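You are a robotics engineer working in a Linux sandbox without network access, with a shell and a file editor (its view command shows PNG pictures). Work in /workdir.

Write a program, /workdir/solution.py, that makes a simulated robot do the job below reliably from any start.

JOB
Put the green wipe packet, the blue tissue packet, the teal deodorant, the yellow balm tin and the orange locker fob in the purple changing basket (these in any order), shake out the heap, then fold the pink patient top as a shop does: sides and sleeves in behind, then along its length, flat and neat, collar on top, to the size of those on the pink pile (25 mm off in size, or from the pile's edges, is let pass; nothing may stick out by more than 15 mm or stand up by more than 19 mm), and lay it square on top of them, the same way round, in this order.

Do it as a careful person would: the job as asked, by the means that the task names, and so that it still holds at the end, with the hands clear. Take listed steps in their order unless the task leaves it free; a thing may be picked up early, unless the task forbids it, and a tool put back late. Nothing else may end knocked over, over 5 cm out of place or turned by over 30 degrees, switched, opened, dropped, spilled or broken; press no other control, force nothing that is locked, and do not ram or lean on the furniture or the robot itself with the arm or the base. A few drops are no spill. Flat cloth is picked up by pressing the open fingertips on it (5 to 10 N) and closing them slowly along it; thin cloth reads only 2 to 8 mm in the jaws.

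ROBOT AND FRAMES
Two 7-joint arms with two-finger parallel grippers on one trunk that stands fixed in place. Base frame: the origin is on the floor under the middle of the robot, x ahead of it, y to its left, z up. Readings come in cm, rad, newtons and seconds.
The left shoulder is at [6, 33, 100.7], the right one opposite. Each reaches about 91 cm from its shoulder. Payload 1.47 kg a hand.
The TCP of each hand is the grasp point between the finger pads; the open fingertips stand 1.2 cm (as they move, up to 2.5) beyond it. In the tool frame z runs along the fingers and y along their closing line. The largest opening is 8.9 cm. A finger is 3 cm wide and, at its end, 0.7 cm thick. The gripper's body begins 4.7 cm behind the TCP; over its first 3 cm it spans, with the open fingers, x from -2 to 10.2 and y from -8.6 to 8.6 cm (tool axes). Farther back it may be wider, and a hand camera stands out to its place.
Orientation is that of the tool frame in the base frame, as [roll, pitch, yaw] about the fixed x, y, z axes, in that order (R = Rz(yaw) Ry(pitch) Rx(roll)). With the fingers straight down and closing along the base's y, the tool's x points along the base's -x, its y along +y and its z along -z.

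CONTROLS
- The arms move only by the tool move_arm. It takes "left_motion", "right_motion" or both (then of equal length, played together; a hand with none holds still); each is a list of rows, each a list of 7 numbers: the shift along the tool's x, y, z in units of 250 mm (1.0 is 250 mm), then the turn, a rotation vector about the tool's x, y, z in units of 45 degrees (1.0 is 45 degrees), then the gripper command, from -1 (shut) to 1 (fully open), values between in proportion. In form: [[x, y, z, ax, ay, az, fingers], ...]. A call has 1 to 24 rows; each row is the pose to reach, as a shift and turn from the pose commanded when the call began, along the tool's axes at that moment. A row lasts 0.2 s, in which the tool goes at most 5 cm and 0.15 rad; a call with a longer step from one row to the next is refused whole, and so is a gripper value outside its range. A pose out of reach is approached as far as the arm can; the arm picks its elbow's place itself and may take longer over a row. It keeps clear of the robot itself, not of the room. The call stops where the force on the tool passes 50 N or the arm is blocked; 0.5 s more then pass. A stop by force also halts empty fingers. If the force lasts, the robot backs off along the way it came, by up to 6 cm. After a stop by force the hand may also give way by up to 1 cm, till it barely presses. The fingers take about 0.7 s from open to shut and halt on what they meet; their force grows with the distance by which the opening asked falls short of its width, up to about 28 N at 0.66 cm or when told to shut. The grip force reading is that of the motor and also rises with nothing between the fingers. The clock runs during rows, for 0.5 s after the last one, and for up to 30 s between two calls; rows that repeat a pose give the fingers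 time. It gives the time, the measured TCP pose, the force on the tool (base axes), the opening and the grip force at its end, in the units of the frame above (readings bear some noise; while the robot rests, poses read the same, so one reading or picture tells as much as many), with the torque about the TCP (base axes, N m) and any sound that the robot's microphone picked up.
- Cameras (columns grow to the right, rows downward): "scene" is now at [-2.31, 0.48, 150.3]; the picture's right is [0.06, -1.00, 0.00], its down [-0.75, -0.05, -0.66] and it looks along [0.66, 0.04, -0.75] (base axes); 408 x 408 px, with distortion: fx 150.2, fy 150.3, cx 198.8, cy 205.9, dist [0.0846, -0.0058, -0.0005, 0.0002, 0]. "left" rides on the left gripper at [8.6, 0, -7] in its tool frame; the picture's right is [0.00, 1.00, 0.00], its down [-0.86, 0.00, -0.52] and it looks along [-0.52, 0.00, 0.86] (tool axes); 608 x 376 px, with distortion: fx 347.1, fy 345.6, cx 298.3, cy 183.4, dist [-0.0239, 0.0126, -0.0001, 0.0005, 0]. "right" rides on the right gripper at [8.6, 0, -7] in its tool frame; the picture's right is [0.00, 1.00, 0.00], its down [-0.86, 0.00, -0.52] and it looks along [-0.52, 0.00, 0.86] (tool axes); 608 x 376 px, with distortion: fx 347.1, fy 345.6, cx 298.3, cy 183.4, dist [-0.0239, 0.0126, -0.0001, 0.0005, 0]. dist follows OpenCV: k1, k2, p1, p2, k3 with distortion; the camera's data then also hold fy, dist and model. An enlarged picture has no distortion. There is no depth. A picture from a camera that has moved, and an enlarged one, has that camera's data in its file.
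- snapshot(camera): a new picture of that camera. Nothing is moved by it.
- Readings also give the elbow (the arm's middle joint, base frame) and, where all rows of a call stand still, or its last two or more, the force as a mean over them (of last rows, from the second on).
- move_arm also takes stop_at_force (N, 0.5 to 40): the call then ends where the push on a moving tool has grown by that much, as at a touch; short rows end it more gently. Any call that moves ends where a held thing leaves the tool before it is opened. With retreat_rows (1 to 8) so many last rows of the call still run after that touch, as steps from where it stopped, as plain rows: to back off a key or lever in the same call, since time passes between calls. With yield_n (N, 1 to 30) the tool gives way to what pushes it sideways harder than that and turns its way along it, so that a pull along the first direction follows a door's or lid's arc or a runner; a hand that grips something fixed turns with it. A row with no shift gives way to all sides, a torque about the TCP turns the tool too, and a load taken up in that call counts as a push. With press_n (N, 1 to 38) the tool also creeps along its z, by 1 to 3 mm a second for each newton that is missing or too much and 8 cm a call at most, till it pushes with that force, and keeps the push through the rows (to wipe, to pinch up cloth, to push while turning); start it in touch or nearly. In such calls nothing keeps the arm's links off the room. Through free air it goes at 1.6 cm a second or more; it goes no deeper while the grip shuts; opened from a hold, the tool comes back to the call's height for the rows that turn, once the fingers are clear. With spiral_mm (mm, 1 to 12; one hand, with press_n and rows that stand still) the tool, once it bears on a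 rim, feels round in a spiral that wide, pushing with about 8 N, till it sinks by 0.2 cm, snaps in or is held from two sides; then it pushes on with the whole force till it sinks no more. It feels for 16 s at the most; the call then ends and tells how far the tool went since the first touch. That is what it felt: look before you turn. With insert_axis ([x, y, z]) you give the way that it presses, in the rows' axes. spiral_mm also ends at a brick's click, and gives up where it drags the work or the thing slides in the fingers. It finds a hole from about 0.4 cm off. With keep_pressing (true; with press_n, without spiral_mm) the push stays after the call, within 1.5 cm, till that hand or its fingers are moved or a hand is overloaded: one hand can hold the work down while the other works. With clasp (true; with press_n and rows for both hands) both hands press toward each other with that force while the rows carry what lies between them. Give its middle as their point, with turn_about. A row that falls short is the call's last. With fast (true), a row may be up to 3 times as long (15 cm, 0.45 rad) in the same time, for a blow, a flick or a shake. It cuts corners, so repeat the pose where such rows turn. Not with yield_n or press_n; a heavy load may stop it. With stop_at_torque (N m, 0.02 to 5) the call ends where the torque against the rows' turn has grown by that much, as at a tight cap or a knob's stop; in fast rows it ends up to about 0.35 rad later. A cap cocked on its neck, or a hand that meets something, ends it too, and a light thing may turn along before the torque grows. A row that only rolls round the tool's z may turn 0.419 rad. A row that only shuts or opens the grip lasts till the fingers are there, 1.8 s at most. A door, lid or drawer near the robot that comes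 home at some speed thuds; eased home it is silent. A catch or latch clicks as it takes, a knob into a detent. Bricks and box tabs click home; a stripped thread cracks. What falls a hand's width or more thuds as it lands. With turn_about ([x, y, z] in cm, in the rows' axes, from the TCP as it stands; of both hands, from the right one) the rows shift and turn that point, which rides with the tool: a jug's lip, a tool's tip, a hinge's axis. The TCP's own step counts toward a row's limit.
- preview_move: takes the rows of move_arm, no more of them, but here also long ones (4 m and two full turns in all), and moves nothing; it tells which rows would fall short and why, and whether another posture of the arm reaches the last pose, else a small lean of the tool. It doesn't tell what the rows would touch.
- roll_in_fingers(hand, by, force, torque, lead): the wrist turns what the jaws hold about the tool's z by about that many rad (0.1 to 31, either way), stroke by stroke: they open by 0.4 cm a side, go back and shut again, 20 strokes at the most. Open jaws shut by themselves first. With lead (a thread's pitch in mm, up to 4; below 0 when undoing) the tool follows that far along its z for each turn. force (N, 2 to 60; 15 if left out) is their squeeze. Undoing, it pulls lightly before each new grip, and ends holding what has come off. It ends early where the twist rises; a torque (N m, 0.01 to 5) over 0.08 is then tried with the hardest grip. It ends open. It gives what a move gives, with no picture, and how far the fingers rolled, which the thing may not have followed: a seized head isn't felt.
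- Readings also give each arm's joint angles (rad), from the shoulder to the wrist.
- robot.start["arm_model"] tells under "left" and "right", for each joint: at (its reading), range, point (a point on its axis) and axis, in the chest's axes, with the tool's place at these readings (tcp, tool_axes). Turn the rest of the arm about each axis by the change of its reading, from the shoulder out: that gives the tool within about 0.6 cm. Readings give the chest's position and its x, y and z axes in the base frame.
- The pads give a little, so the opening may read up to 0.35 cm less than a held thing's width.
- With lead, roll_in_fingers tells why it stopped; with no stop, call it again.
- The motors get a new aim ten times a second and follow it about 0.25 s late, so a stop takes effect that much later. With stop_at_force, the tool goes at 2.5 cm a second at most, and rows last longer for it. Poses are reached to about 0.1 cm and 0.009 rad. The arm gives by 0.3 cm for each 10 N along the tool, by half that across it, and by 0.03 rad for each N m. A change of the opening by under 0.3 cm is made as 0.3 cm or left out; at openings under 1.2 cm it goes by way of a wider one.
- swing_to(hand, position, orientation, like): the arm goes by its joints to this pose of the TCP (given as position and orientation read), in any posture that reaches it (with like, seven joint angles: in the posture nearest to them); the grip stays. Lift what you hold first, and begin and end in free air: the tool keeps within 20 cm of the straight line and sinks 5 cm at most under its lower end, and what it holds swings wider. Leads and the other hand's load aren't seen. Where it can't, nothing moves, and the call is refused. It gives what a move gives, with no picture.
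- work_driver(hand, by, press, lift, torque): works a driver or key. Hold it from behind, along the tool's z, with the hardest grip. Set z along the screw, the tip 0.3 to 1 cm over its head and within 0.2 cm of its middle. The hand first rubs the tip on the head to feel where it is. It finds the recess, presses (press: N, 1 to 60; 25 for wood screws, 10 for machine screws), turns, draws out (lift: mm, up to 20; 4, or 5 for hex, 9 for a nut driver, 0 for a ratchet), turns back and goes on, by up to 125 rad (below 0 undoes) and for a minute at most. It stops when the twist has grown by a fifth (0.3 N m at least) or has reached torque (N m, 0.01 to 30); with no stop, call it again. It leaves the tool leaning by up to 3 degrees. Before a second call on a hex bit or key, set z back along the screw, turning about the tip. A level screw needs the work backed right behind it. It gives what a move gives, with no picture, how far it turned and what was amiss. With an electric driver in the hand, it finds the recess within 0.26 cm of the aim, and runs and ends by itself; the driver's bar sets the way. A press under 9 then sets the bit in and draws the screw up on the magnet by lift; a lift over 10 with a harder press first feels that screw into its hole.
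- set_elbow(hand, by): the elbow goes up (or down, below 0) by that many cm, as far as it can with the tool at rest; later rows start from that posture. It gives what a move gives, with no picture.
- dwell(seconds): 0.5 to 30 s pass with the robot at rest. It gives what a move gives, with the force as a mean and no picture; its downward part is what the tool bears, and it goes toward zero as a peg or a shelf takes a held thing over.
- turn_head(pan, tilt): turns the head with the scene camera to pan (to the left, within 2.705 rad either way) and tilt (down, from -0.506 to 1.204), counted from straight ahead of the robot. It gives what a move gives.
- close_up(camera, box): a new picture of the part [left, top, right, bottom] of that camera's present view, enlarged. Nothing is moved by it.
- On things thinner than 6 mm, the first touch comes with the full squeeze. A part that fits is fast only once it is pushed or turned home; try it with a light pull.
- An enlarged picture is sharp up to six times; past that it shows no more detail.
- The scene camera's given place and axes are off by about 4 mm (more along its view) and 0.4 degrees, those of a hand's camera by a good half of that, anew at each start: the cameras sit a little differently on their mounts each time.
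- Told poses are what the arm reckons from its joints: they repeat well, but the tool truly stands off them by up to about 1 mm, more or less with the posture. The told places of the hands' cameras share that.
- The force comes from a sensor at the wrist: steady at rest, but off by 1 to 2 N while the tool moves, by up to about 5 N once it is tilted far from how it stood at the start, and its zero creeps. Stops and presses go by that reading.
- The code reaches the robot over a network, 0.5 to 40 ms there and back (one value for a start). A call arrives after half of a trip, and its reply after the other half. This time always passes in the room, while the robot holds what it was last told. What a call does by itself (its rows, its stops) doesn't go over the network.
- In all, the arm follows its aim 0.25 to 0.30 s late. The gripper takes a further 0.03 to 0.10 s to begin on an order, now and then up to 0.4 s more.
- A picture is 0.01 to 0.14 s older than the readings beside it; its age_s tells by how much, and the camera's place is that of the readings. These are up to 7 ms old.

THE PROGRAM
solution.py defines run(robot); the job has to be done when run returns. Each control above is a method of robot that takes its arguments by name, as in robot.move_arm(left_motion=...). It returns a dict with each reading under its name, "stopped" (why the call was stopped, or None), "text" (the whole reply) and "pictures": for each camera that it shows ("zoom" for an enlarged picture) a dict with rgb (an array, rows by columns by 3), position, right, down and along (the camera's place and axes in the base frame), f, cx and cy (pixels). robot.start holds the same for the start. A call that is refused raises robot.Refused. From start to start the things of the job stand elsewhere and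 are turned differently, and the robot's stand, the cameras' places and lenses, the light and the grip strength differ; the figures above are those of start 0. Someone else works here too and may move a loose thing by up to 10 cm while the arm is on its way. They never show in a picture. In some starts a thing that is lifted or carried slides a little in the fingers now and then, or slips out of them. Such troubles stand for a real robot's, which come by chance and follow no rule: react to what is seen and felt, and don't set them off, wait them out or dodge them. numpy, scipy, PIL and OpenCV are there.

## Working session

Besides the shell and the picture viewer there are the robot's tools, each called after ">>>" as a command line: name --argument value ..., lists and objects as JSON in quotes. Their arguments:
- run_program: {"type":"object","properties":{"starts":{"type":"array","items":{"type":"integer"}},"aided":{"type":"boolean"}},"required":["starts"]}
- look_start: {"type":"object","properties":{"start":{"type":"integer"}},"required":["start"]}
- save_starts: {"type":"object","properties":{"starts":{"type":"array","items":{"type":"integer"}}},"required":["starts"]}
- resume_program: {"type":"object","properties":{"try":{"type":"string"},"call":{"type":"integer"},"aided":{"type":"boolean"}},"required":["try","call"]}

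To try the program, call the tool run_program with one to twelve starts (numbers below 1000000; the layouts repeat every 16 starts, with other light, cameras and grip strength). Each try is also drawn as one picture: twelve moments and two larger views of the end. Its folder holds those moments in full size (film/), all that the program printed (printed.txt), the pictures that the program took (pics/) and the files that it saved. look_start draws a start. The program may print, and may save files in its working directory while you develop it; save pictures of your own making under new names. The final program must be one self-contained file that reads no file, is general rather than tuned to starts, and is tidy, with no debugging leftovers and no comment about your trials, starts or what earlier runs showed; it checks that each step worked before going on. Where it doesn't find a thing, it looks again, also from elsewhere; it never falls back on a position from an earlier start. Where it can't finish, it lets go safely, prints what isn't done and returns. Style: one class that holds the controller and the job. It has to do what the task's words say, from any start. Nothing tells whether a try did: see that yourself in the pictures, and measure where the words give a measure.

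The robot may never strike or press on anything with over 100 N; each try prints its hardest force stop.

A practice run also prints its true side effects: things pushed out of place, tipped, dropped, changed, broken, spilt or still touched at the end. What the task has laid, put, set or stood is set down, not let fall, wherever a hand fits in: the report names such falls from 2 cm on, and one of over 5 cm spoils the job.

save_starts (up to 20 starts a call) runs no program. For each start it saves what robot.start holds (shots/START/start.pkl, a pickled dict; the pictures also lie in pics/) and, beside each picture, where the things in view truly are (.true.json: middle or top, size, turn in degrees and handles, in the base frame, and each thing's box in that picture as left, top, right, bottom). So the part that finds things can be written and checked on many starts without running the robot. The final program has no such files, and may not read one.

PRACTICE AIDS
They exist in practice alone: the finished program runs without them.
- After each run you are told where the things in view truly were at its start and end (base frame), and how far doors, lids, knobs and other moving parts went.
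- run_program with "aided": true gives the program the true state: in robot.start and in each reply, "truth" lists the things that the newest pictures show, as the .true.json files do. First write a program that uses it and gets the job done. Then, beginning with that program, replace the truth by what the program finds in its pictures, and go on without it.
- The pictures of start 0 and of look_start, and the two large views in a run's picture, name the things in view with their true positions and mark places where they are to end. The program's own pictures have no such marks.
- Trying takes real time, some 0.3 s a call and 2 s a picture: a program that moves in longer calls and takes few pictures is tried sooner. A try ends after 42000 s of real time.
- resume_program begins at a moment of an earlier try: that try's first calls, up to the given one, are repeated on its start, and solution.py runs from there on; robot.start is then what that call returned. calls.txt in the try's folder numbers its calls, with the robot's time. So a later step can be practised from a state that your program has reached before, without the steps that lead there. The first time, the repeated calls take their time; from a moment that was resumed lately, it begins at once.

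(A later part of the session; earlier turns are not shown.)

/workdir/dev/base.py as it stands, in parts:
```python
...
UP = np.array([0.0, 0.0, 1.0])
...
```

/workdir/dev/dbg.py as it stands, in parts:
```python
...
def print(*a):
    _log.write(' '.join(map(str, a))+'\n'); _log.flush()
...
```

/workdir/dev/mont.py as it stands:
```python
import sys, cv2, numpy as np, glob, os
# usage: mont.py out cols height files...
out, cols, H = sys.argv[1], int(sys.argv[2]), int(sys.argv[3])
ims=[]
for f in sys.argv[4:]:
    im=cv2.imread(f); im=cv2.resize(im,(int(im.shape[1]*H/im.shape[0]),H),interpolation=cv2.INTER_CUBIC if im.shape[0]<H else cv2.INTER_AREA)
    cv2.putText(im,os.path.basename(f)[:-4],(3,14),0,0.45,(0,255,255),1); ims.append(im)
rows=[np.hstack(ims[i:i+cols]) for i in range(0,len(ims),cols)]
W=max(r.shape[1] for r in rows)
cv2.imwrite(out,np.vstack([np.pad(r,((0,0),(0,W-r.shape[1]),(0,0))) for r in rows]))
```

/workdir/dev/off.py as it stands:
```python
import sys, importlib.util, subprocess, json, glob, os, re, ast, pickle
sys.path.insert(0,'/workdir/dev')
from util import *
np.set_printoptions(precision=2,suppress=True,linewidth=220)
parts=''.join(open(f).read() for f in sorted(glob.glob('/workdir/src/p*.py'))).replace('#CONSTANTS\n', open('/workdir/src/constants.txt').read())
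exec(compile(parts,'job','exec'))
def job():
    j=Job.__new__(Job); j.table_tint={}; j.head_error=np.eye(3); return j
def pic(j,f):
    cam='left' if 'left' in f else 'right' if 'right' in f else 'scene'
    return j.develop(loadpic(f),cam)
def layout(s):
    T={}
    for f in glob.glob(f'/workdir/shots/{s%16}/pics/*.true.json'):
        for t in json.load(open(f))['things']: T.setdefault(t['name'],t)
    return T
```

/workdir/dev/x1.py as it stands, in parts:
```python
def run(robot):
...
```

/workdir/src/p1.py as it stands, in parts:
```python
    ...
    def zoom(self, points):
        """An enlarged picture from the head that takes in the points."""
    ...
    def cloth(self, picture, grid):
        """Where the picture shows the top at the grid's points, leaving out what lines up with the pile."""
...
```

```bash
cd /workdir; grep -h '^variant' runs/012_start1*/log.txt | cut -c1-900 | head -3; grep -h '^variant' runs/012_start1*/log.txt | python3 -c "
import sys,re,ast
for l in sys.stdin:
    d=[ast.literal_eval(m) for m in re.findall(r'\{[^{}]*\}',l) if 'name' in m]
    print([(t['centre'],t.get('yaw')) for t in d])
"; cat dev/kin.py | head -80
```

```text
variant 0 pile (array([ 70.3, -24.6]), np.float64(0.018776406549197988), np.float64(2.7122351613604203)) None basket (array([66.1, 54.6]), np.float64(-2.165481811644554e-07), np.float64(1.2610744132722473)) {'name': 'purple changing basket', 'centre': [66.9, 54.1, 76.5], 'size': [20.0, 15.0, 5.0], 'yaw': -93.0, 'tilt': 0, 'foot_top_z': [74.0, 79.0]}
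variant 2 pile (array([ 74.6, -28.1]), np.float64(-5.605596431479398e-09), np.float64(3.1029430764355634)) {'name': 'folded pink top', 'centre': [75.0, -28.3, 77.3], 'size': [28.6, 37.2, 2.0], 'yaw': -93.0, 'tilt': 0, 'foot_top_z': [76.4, 78.3]} basket (array([68.9, 50.9]), np.float64(-0.2617992975121448), np.float64(1.3263293897007877)) {'name': 'purple changing basket', 'centre': [69.9, 50.6, 76.5], 'size': [20.0, 15.0, 5.0], 'yaw': -100.0, 'tilt': 0, 'foot_top_z': [74.0, 79.0]}
variant 2 pile (array([ 68.4, -28.9]), np.float64(-0.0025544737667708706), np.float64(3.1940994439966452)) None basket (array([59.8, 53.6]), np.float64(-2.0019401114623747e-07), np.float64(1.149437207982183)) {'name': 'purple changing basket', 'centre': [60.1, 53.4, 76.5], 'size': [20.0, 15.0, 5.0], 'yaw': -90.0, 'tilt': 0, 'foot_top_z': [74.0, 79.0]}
[([66.9, 54.1, 76.5], -93.0)]
[([75.0, -28.3, 77.3], -93.0), ([69.9, 50.6, 76.5], -100.0)]
[([60.1, 53.4, 76.5], -90.0)]
[([67.9, 52.1, 76.5], -94.0)]
[([59.0, 48.3, 76.5], -91.0)]
[([72.4, -30.4, 77.3], -92.0), ([64.9, 53.2, 76.5], -61.0)]
[([68.2, 61.7, 76.5], -99.0)]
[([74.9, -23.5, 77.3], -78.0), ([60.2, 58.8, 76.5], -96.0)]
[([65.9, 52.0, 76.5], -114.0)]
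[([74.4, -29.1, 77.3], -84.0), ([62.3, 52.8, 76.5], -101.0)]
[([74.4, -18.3, 77.3], -81.0), ([63.6, 62.0, 76.5], -95.0)]
[([64.9, 58.5, 76.5], -81.0)]
import numpy as np, pickle
from scipy.spatial.transform import Rotation as Rot
S=pickle.load(open('/workdir/shots/0/start.pkl','rb'))
class Arm:
    def __init__(s,h):
        m=S['arm_model'][h]; s.at=np.array(m['at']); s.rng=np.array(m['range']); s.P=np.array(m['point'])+[0,0,100.7]; s.A=np.array(m['axis']); s.A/=np.linalg.norm(s.A,axis=1)[:,None]
        s.t=np.array(m['tcp'])+[0,0,100.7]; s.R=np.array(m['tool_axes']).T
    def fk(s,q):
        R=np.eye(3); t=np.zeros(3); P=[];A=[]
        for i in range(7):
            P.append(R@s.P[i]+t); A.append(R@s.A[i])
            Ri=Rot.from_rotvec(s.A[i]*(q[i]-s.at[i])).as_matrix()
            t=t+R@(s.P[i]-Ri@s.P[i]); R=R@Ri
        return R@s.t+t, R@s.R, np.array(P), np.array(A)
    def ik(s,p,R,q,it=150):
        q=np.array(q,float)
        for _ in range(it):
            t,Rt,P,A=s.fk(q); e=np.r_[p-t, 25*Rot.from_matrix(R@Rt.T).as_rotvec()]
            if np.linalg.norm(e)<0.02: break
            J=np.vstack([np.cross(A,t-P).T,25*A.T]); d=J.T@np.linalg.solve(J@J.T+2*np.eye(6),e)
            q=np.clip(q+d*min(1,0.3/np.abs(d).max()),s.rng[:,0],s.rng[:,1])
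        return q,np.linalg.norm(e)
def tool(az,lean,spin=0):
    # leaning outward along azimuth az, camera on the upper side
    R0=np.diag([1.0,-1.0,-1.0])
    return (Rot.from_euler('z',az)*Rot.from_euler('y',-lean)).as_matrix()@R0@Rot.from_euler('z',spin).as_matrix()
if __name__=='__main__':
    a=Arm('right')
    for z in (75,80,100,120,140,160):
        out=[]
        for lean in (0,15,30,45,60,75,90,110,130):
            q=np.array([0,0.2,0,1.2,0,1.0,0]); best=None
            for r in np.arange(40,95,0.5):
                q2,e=a.ik(np.array([6+r,-33,z]),tool(0,np.radians(lean)),q)
                if e<0.1: best=r; q=q2
            out.append(best)
        print(z,out)
```

```bash
cd /workdir; cat dev/chain.py; cat dev/optswing.py
```

```text
import numpy as np
def hand_traj(start, path, dt, tail=1.2, tau=0.06):
    # batch: path (B,n,2) -> (T,B,2); linear between rows, two first-order lags
    P=np.concatenate([start[:,None],path],1); n=path.shape[1]; T=int((n*0.2+tail)/dt)
    t=np.arange(T)*dt/0.2; i=np.minimum(t.astype(int),n-1); f=np.clip(t-i,0,1)[:,None,None]
    U=P[:,i].transpose(1,0,2)*(1-f)+P[:,i+1].transpose(1,0,2)*f
    a=U[0].copy(); b=a.copy(); out=np.empty_like(U)
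    for k in range(T):
        a+=(U[k]-a)*dt/tau; b+=(a-b)*dt/tau; out[k]=b
    return out
def sim(start, path, L=50, N=17, drag=0.022, lin=0.0, mu=0.5, ground=74.0, bend=0.0, dt=0.002, frames=False, mass=None):
    start=np.asarray(start,float); path=np.asarray(path,float); B=len(path)
    H=hand_traj(start,path,dt); l=L/N
    X=start[:,None]+np.stack([np.zeros(N+1),-np.arange(N+1)*l],-1)[None]; V=np.zeros_like(X)
    w=np.ones(N+1) if mass is None else 1/np.interp(np.arange(N+1)/N,*mass); w[0]=0; F=[]
    drag=np.reshape(drag,(-1,1,1)); lin=np.reshape(lin,(-1,1,1))
    for k in range(len(H)):
        t=np.gradient(X,axis=1); t/=np.linalg.norm(t,axis=2,keepdims=True)+1e-9; nrm=t[...,::-1]*[-1,1]
        vn=(V*nrm).sum(2,keepdims=True)
        V-=nrm*vn*np.minimum(drag*np.abs(vn)*dt,1)+V*lin*dt; V[...,1]-=981*dt
        if bend:
            c=(X[:,2:]-2*X[:,1:-1]+X[:,:-2])*bend*981/l**4*dt
            V[:,2:]-=c; V[:,:-2]-=c; V[:,1:-1]+=2*c
        Y=X+V*dt; Y[:,0]=H[k]
        for _ in range(4):
            for o in (0,1):
                a=Y[:,o:-1:2]; b=Y[:,o+1::2]; d=b-a; n=np.linalg.norm(d,axis=2,keepdims=True)+1e-9
                wa=w[o:-1:2][None,:,None]; wb=w[o+1::2][None,:,None]; c=d*(1-l/n)/(wa+wb); a+=c*wa; b-=c*wb
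        g=ground(Y[...,0]) if callable(ground) else ground
        pen=np.maximum(g-Y[...,1],0); pen[:,0]=0; Y[...,1]+=pen
        dx=Y[...,0]-X[...,0]; Y[...,0]-=np.sign(dx)*np.minimum(np.abs(dx),mu*pen)
        V=(Y-X)/dt; X=Y
        if frames and k%int(0.1/dt)==0: F.append(X.copy())
    return (X,np.array(F)) if frames else X
if __name__=='__main__':
    np.set_printoptions(precision=0,suppress=True,linewidth=200)
    path=[(74, 139), (84, 133), (86, 122), (85, 108), (80, 95), (72, 86), (65, 82)]
    dr=[0,0.011,0.022,0.044,0.09,0,0,0]; li=[0,0,0,0,0,0.5,1,2]
    X=sim([(66,140)]*8,[path]*8,L=48,drag=dr,lin=li,bend=8)
    for d,l,x in zip(dr,li,X): print(d,l,x[:,0].max().round(1),x[-1,0].round(1))
import sys; sys.path.insert(0,'dev')
from chain import *
np.set_printoptions(precision=1,suppress=True,linewidth=200)
n=int(sys.argv[1]); umax=float(sys.argv[2]); step=float(sys.argv[3]); goal=float(sys.argv[4])
start=np.array([2,40.]); end=np.array([8,9.])
def fix(P):
    P=P.copy(); prev=np.tile(start,(len(P),1))
    for i in range(n):
        P[:,i,1]=np.clip(P[:,i,1],8,44); P[:,i,0]=np.clip(P[:,i,0],-14,umax)
        d=P[:,i]-prev; m=np.linalg.norm(d,axis=1,keepdims=True); P[:,i]=prev+d*np.minimum(1,step/(m+1e-9)); prev=P[:,i]
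    return P
key=np.array([[2,40],[-6,40],[-12,40],[-8,40],[4,39],[15,35],[17,25],[14,15],[8,9]],float)
mu=np.stack([np.interp(np.linspace(0,len(key)-1,n+1)[1:],np.arange(len(key)),key[:,k]) for k in (0,1)],1)
sd=np.ones_like(mu)*4; rng=np.random.default_rng(0)
for it in range(18):
    B=90; P=fix(mu+sd*rng.standard_normal((B,n,2))); P[0]=fix(mu[None])[0]
    X,F=sim(np.tile(start,(2*B,1)),np.concatenate([P,P]),L=35.5,N=12,drag=[0.006]*B+[0.016]*B,bend=12,dt=0.0025,ground=0.0,mu=0.6,frames=True)
    tip=X[:,-1,0].reshape(2,B)
    d=np.diff(F,axis=2); ang=np.arctan2(d[...,0],-d[...,1]); curl=np.abs(ang[...,-1]-ang[...,-4]).max(0).reshape(2,B).mean(0)
    sc=-np.abs(tip-goal).mean(0)-0.7*np.linalg.norm(P[:,-1]-end,axis=1)-0.05*np.abs(np.diff(np.concatenate([np.tile(start,(B,2,1)),P],1),2,axis=1)).sum((1,2))-2*curl
    o=np.argsort(-sc)[:12]; mu=P[o].mean(0); sd=0.6*sd+0.4*(P[o].std(0)+0.2)
    if it%6==0 or it==17: print(it,sc[o[0]].round(1),tip[:,o[0]],tip[:,0],curl[0].round(2))
print(start,fix(mu[None])[0].round().astype(int).tolist())
print(F[::2,0,[0,6,12]].reshape(-1,6)[:14])
```

```bash
cd /workdir; for s in 100 101 102 103 104 105 106 107 108 109 110 111; do echo $s $(ls runs/012_start$s/pics/*zoom.png | xargs -n1 basename | tr '\n' ' ') $(grep -h '^span' runs/012_start$s/log.txt | awk '{printf "%.0f ", $2}') $(grep -h '^## length' runs/012_start$s/log.txt | awk '{printf "%s %.0f ", $3,$4}'); done
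python3 - <<'E'
import glob,subprocess
a=[];b=[]
for s in range(100,112):
    z=sorted(glob.glob(f'/workdir/runs/012_start{s}/pics/*zoom.png'))
    if len(z)>6: a.append(z[-5]); b.append(z[-3])
    print(s,len(z))
subprocess.run(['python3','/workdir/dev/mont.py','/tmp/a.png','4','380']+a); subprocess.run(['python3','/workdir/dev/mont.py','/tmp/b.png','4','380']+b)
E
```

```text
100 006_zoom.png 068_zoom.png 076_zoom.png 078_zoom.png 088_zoom.png 090_zoom.png 102_zoom.png 107_zoom.png 114_zoom.png 118_zoom.png 120_zoom.png 66 45 left 67 right 65
101 006_zoom.png 068_zoom.png 076_zoom.png 079_zoom.png 088_zoom.png 090_zoom.png 106_zoom.png 111_zoom.png 130_zoom.png 134_zoom.png 136_zoom.png 89 73 left 41 right 79
102 006_zoom.png 068_zoom.png 076_zoom.png 078_zoom.png 088_zoom.png 090_zoom.png 099_zoom.png 104_zoom.png 112_zoom.png 116_zoom.png 118_zoom.png 67 44 left 40 right 72
103 006_zoom.png 067_zoom.png 075_zoom.png 078_zoom.png 087_zoom.png 089_zoom.png 100_zoom.png 105_zoom.png 114_zoom.png 118_zoom.png 120_zoom.png 73 48 left 72 right 72
104 006_zoom.png 066_zoom.png 074_zoom.png 077_zoom.png 086_zoom.png 089_zoom.png 098_zoom.png 100_zoom.png 110_zoom.png 115_zoom.png 125_zoom.png 128_zoom.png 130_zoom.png 63 51 left 39 right 54 left 65
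105 006_zoom.png 067_zoom.png 075_zoom.png 078_zoom.png 087_zoom.png 089_zoom.png 101_zoom.png 106_zoom.png 113_zoom.png 117_zoom.png 119_zoom.png 70 45 left 38 right 70
106 006_zoom.png 068_zoom.png 076_zoom.png 079_zoom.png 088_zoom.png 091_zoom.png 100_zoom.png 102_zoom.png 112_zoom.png 117_zoom.png 124_zoom.png 128_zoom.png 130_zoom.png 74 47 left 38 right 60 left 76
107 006_zoom.png 067_zoom.png 075_zoom.png 077_zoom.png 087_zoom.png 089_zoom.png 099_zoom.png 102_zoom.png 111_zoom.png 113_zoom.png 124_zoom.png 128_zoom.png 136_zoom.png 139_zoom.png 141_zoom.png 68 45 left 41 right 54 left 62 right 68
108 006_zoom.png 067_zoom.png 075_zoom.png 078_zoom.png 087_zoom.png 089_zoom.png 105_zoom.png 110_zoom.png 129_zoom.png 133_zoom.png 135_zoom.png 88 73 left 38 right 78
109 006_zoom.png 066_zoom.png 074_zoom.png 077_zoom.png 086_zoom.png 089_zoom.png 101_zoom.png 106_zoom.png 113_zoom.png 117_zoom.png 119_zoom.png 67 44 left 36 right 64
110 006_zoom.png 066_zoom.png 074_zoom.png 077_zoom.png 086_zoom.png 089_zoom.png 099_zoom.png 104_zoom.png 111_zoom.png 115_zoom.png 117_zoom.png 67 44 left 73 right 69
111 006_zoom.png 067_zoom.png 076_zoom.png 079_zoom.png 088_zoom.png 091_zoom.png 104_zoom.png 109_zoom.png 119_zoom.png 122_zoom.png 124_zoom.png 70 51 left 67 right 64
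100 11
101 11
102 11
103 11
104 13
105 11
106 13
107 15
108 11
109 11
110 11
111 11
```

View /tmp/a.png

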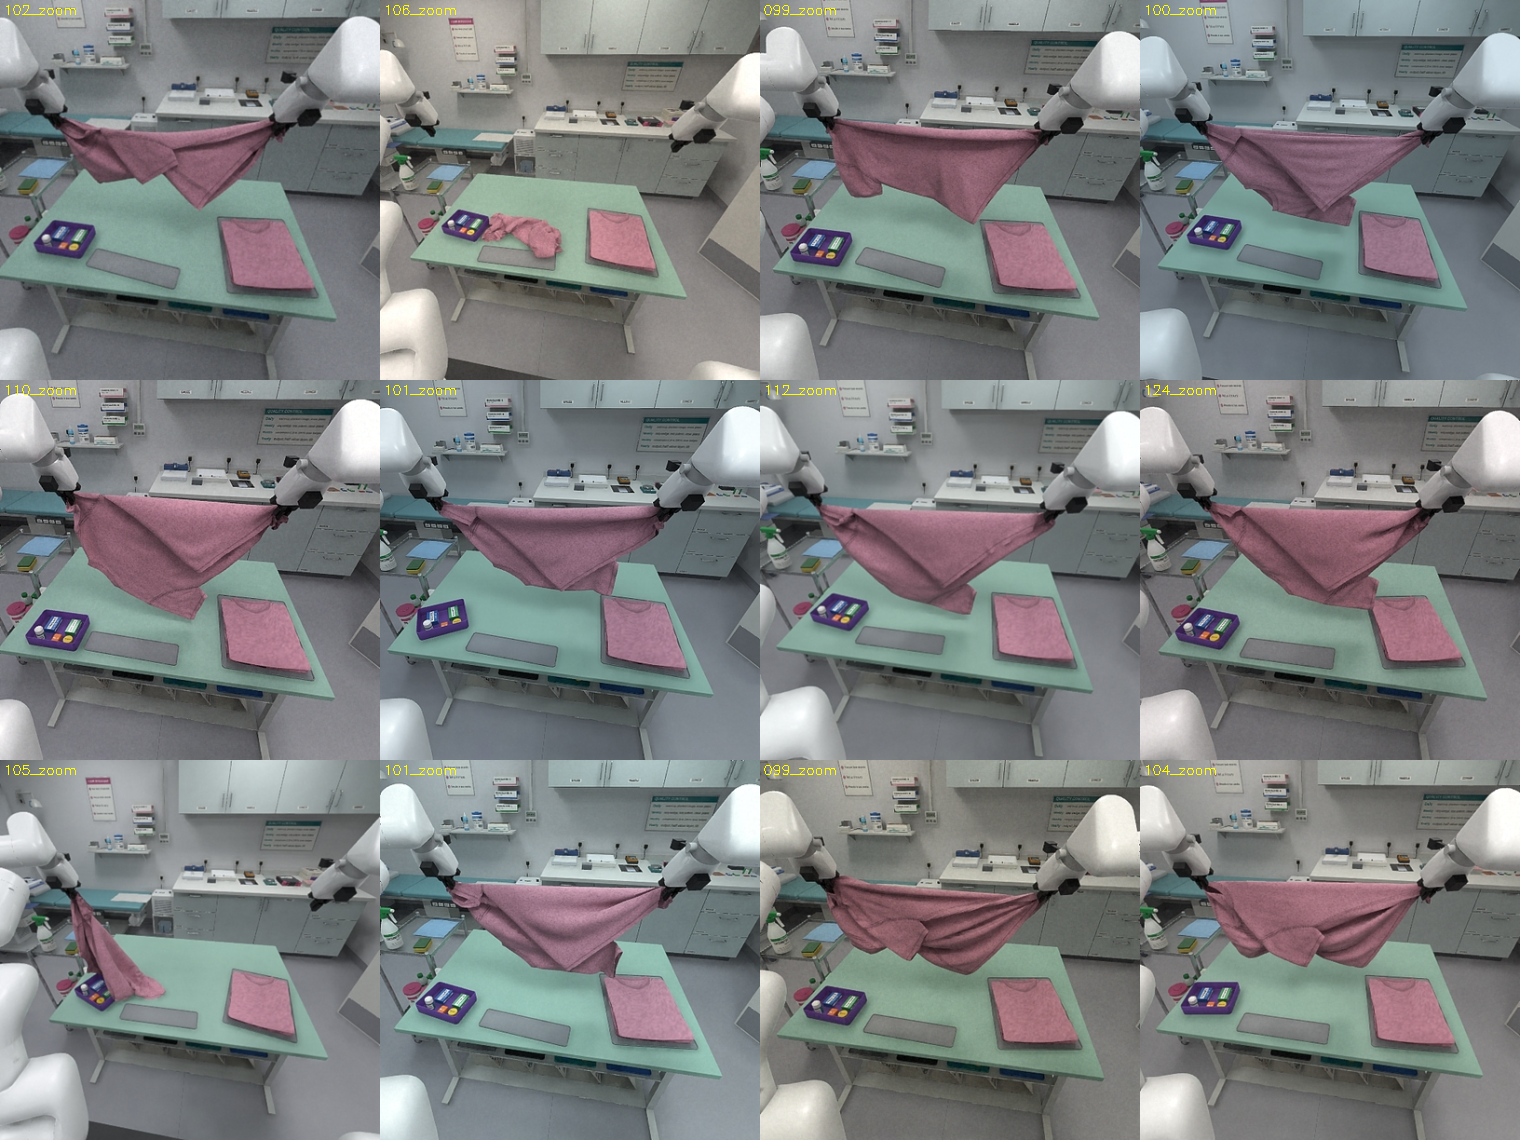

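View /tmp/b.png

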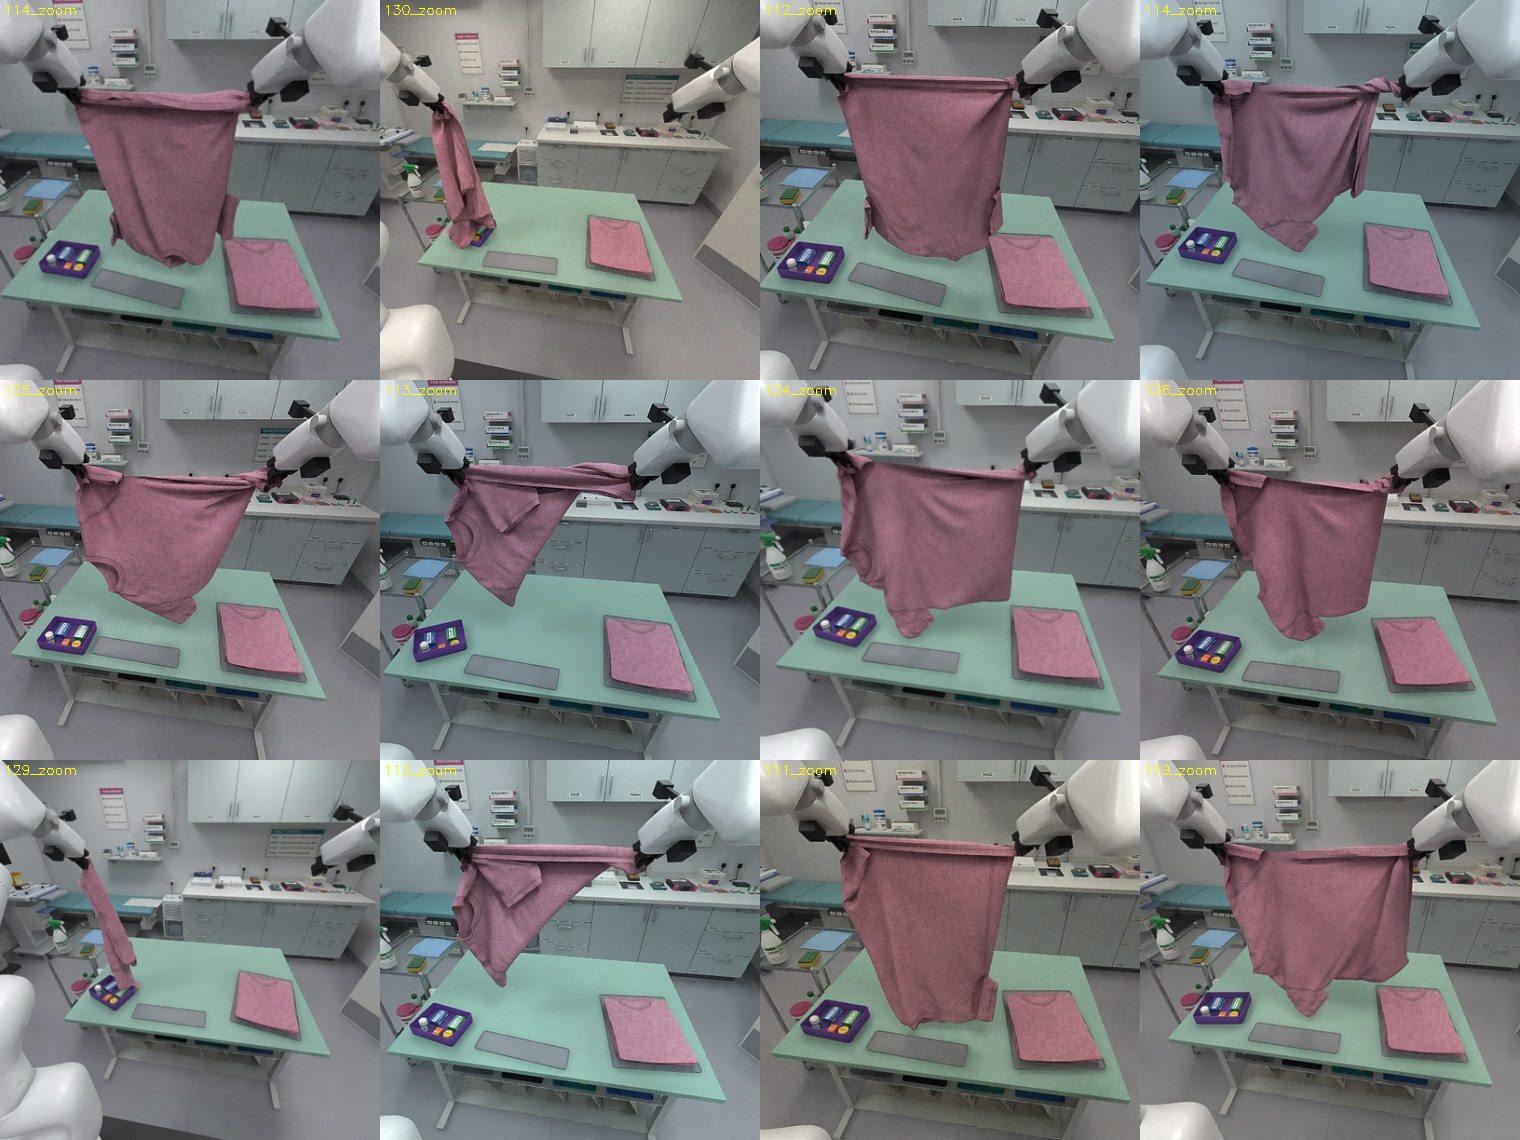

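```bash
cd /workdir; cat > /tmp/prof.py <<'E'
exec(open('/workdir/dev/off.py').read())
for s in range(100,112):
    L=open(f'/workdir/runs/012_start{s}/log.txt').read().split('\n')
    z=sorted(glob.glob(f'/workdir/runs/012_start{s}/pics/*zoom.png'))
    j=job(); sc=pic(j,f'/workdir/runs/012_start{s}/pics/005_scene.png')
    m=re.search(r'pile \(array\(\[ *([-\d.]+), +([-\d.]+)\]\), np.float64\(([-\de.]+)',[l for l in L if l.startswith('variant')][0]); j.pile=(np.array([float(m[1]),float(m[2])]),float(m[3]))
    idx=[i for i,l in enumerate(L) if 'close_up' in l]
    for k in (-5,-3):
        l=L[idx[k]-1]; P={h:np.array(re.search(r'\| '+h+r' \[([^\]]*)\]',l)[1].split(),float) for h in 'lr'}
        a,b=P['l']+[2,0,-1.2],P['r']+[2,0,-1.2]
        t,d=np.meshgrid(np.arange(0,1.001,0.005),np.arange(0,70,0.5),indexing='ij')
        grid=a+t[...,None]*(b-a)-d[...,None]*UP
        try: mask=j.cloth(pic(j,z[k]),grid)
        except Exception as e: print(s,e); continue
        dep=(mask*d).max(1)
        print(s,k,'span %.0f'%np.linalg.norm(a-b),dep[10::10][:19].round().astype(int),'mean %.0f'%dep.mean())
E
python3 /tmp/prof.py
```

```text
100 -5 span 66 [16 20 22 21 20 19 20 20 18 18 22 26 29 29 26 22 18 13  4] mean 19
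100 -3 span 45 [50 48 49 52 54 54 55 56 58 60 59 57 56 56 56 54 40 42 42] mean 51
101 -5 span 89 [ 0  0 62 61 58 54 58 62 70 70 70 64  0  0  0  0  0  0  0] mean 31
101 -3 span 73 [52 54 54  0  0  0  0  0  0  0  0  0  0  0  0  0  0  0  0] mean 9
102 -5 span 67 [29 29 28 27 22 23 24 25 26 26 28 30 33 36 37 29 21 15  8] mean 25
102 -3 span 45 [48 48 50 52 54 56 57 58 58 58 57 57 57 58 58 54 53 51 50] mean 54
103 -5 span 73 [14 18 24 25 28 34 35 36 36 37 38 38 38 40 28 18 14 10  5] mean 26
103 -3 span 48 [42 46 48 50 52 54 56 58 58 54 50 38 34 30 28 30 28  0  0] mean 38Traceback (most recent call last):
  File "/tmp/prof.py", line 6, in <module>
    m=re.search(r'pile \(array\(\[ *([-\d.]+), +([-\d.]+)\]\), np.float64\(([-\de.]+)',[l for l in L if l.startswith('variant')][0]); j.pile=(np.array([float(m[1]),float(m[2])]),float(m[3]))
                                                                                                                                                              ~^^^
TypeError: 'NoneType' object is not subscriptable
```

```bash
cd /workdir; python3 - <<'E'
import glob,subprocess
a=[]
for s in range(100,112):
    z=sorted(glob.glob(f'/workdir/runs/012_start{s}/pics/*zoom.png')); a.append(z[-4])
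subprocess.run(['python3','/workdir/dev/mont.py','/tmp/a.png','4','380']+a)
E
```

```text
(no output)
```

View /tmp/a.png

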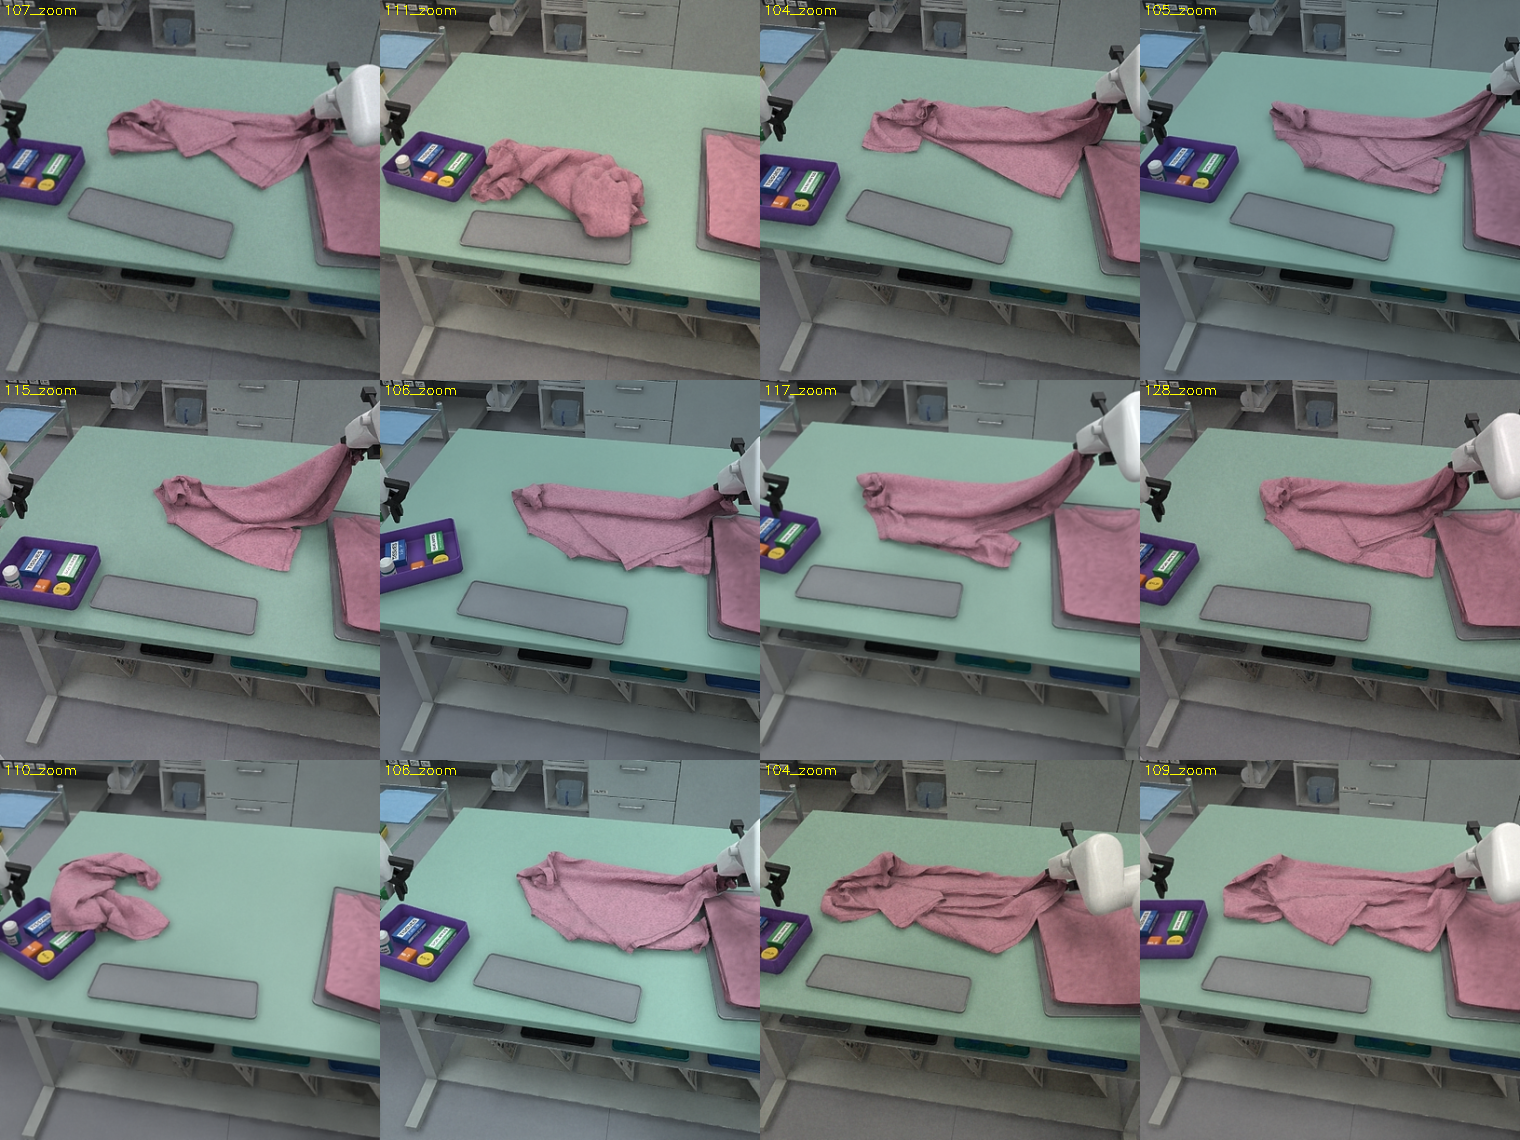

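```bash
cd /workdir; sed -i 's/, +(\[-\\d.\]+)\\\]/, +([-\\d.]+) *\\]/; s/\\\[ \*(\[-\\d.\]+),/\\[ *([-\\d.]+) *,/' /tmp/prof.py; grep -n 'pile' /tmp/prof.py | cut -c1-160; python3 /tmp/prof.py
```

```text
6:    m=re.search(r'pile \(array\(\[ *([-\d.]+) *, +([-\d.]+) *\]\), np.float64\(([-\de.]+)',[l for l in L if l.startswith('variant')][0]); j.pile=(np.array([fl
100 -5 span 66 [16 20 22 21 20 19 20 20 18 18 22 26 29 29 26 22 18 13  4] mean 19
100 -3 span 45 [50 48 49 52 54 54 55 56 58 60 59 57 56 56 56 54 40 42 42] mean 51
101 -5 span 89 [ 0  0 62 61 58 54 58 62 70 70 70 64  0  0  0  0  0  0  0] mean 31
101 -3 span 73 [52 54 54  0  0  0  0  0  0  0  0  0  0  0  0  0  0  0  0] mean 9
102 -5 span 67 [29 29 28 27 22 23 24 25 26 26 28 30 33 36 37 29 21 15  8] mean 25
102 -3 span 45 [48 48 50 52 54 56 57 58 58 58 57 57 57 58 58 54 53 51 50] mean 54
103 -5 span 73 [14 18 24 25 28 34 35 36 36 37 38 38 38 40 28 18 14 10  5] mean 26
103 -3 span 48 [42 46 48 50 52 54 56 58 58 54 50 38 34 30 28 30 28  0  0] mean 38
104 -5 span 63 [24 26 30 33 35 37 38 40 42 42 44 44 46 39 24 20 16 12  6] mean 31
104 -3 span 51 [36 41 42 44 46 47 48 49 50 52 53 54 50 46 34 26 18  6  3] mean 38
105 -5 span 70 [ 8 13 17 20 24 26 28 31 31 32 32 32 32 31 30 30 30 14 10] mean 23
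105 -3 span 45 [34 36 38 40 41 34 29 25 21 17 13 10  6  2  2  3  4  4  4] mean 19
106 -5 span 74 [18 22 26 31 34 37 38 38 39 40 42 42 43 42 21 18 14 10  8] mean 28
106 -3 span 47 [39 56 61 61 60 58 54 51 44 44 44 42 42 40 40 39 39 39 38] mean 45
107 -5 span 68 [11 16 20 24 28 30 35 36 36 38 38 39 39 40 39 32 18 14 10] mean 27
107 -3 span 45 [24 41 48 52 55 56 56 56 54 52 50 43 42 42 41 40 38 24  2] mean 41
108 -5 span 88 [60 61 58 55 56 57 55  0  0  0  0  0  0  0  0  0  0  0  0] mean 22
108 -3 span 73 [59 58 42  0  0  0  0  0  0  0  0  0  0  0  0  0  0  0  0] mean 9
109 -5 span 67 [ 8 14 16 19 22 26 28 32 32 32 32 32 32 32 32 31 31 11  6] mean 23
109 -3 span 44 [38 40 41 34 30 28 25 22 19 16 14 12  9  6  4  2  1  2  2] mean 18
110 -5 span 67 [25 26 26 24 24 28 28 24 28 30 30 32 32 30 27 22 18 12  7] mean 24
110 -3 span 43 [56 62 63 65 62 60 60 59 60 59 58 59 58 57 56 56 56 41  0] mean 53
111 -5 span 69 [21 26 28 28 26 26 28 30 30 28 25 26 28 28 28 27 20 13  4] mean 24
111 -3 span 51 [41 41 42 46 48 54 59 61 60 56 51 41 40 40 40 40 40 40 40] mean 45
```

```bash
cd /workdir; python3 dev/mont.py /tmp/a.png 3 500 runs/012_start110/pics/111_zoom.png runs/012_start110/pics/115_zoom.png runs/012_start110/pics/117_zoom.png runs/012_start100/pics/114_zoom.png runs/012_start100/pics/118_zoom.png runs/012_start100/pics/120_zoom.png; for s in 110 100; do grep close_up runs/012_start$s/log.txt | tail -4 | sed 's/.*own_corners/own/' ; done
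```

```text
own': [[88.2, -10.9, 81.6], [71.2, 6.4, 74.2], [76.0, 50.6, 74.1], [74.5, 31.7, 74.1]], 'lies_open': 0.41, 'neck': [90.5, 38.7, 81.3]}
own': [[63.4, 2.5, 138.8], [65.5, 41.4, 140.8], [68.1, 40.7, 87.5], [60.6, 4.8, 87.5]], 'lies_open': 0.1, 'neck': [65.9, 22.1, 80.2]}
own': [[63.6, 2.0, 83.2], [65.1, 41.3, 84.8], [98.5, 40.1, 75.0], [77.2, 0.3, 74.6]], 'lies_open': 0.4, 'neck': [70.6, 24.6, 74.4]}
own': [[50.3, 1.9, 78.3], [52.5, 41.0, 79.7], [90.6, 41.8, 75.1], [72.1, 0.1, 74.6]], 'lies_open': 0.45, 'neck': [63.8, 24.2, 74.4]}
own': [[86.4, -15.5, 80.4], [75.5, -3.5, 74.5], [86.0, 29.7, 76.2], [79.5, 21.3, 74.8]], 'lies_open': 0.32, 'neck': [83.1, 36.0, 74.2]}
own': [[63.1, -8.6, 138.0], [64.0, 32.7, 140.5], [67.1, 33.8, 87.9], [65.4, -8.0, 95.5]], 'lies_open': 0.1, 'neck': [66.7, 4.9, 82.2]}
own': [[64.1, -8.9, 83.2], [64.4, 32.7, 85.7], [106.6, 34.3, 74.1], [101.8, -9.9, 74.1]], 'lies_open': 0.61, 'neck': [115.5, 7.1, 74.3]}
own': [[49.5, -8.7, 77.6], [50.8, 32.1, 80.2], [98.2, 37.5, 74.2], [95.8, -10.7, 74.1]], 'lies_open': 0.73, 'neck': [109.6, 10.1, 74.2]}
```

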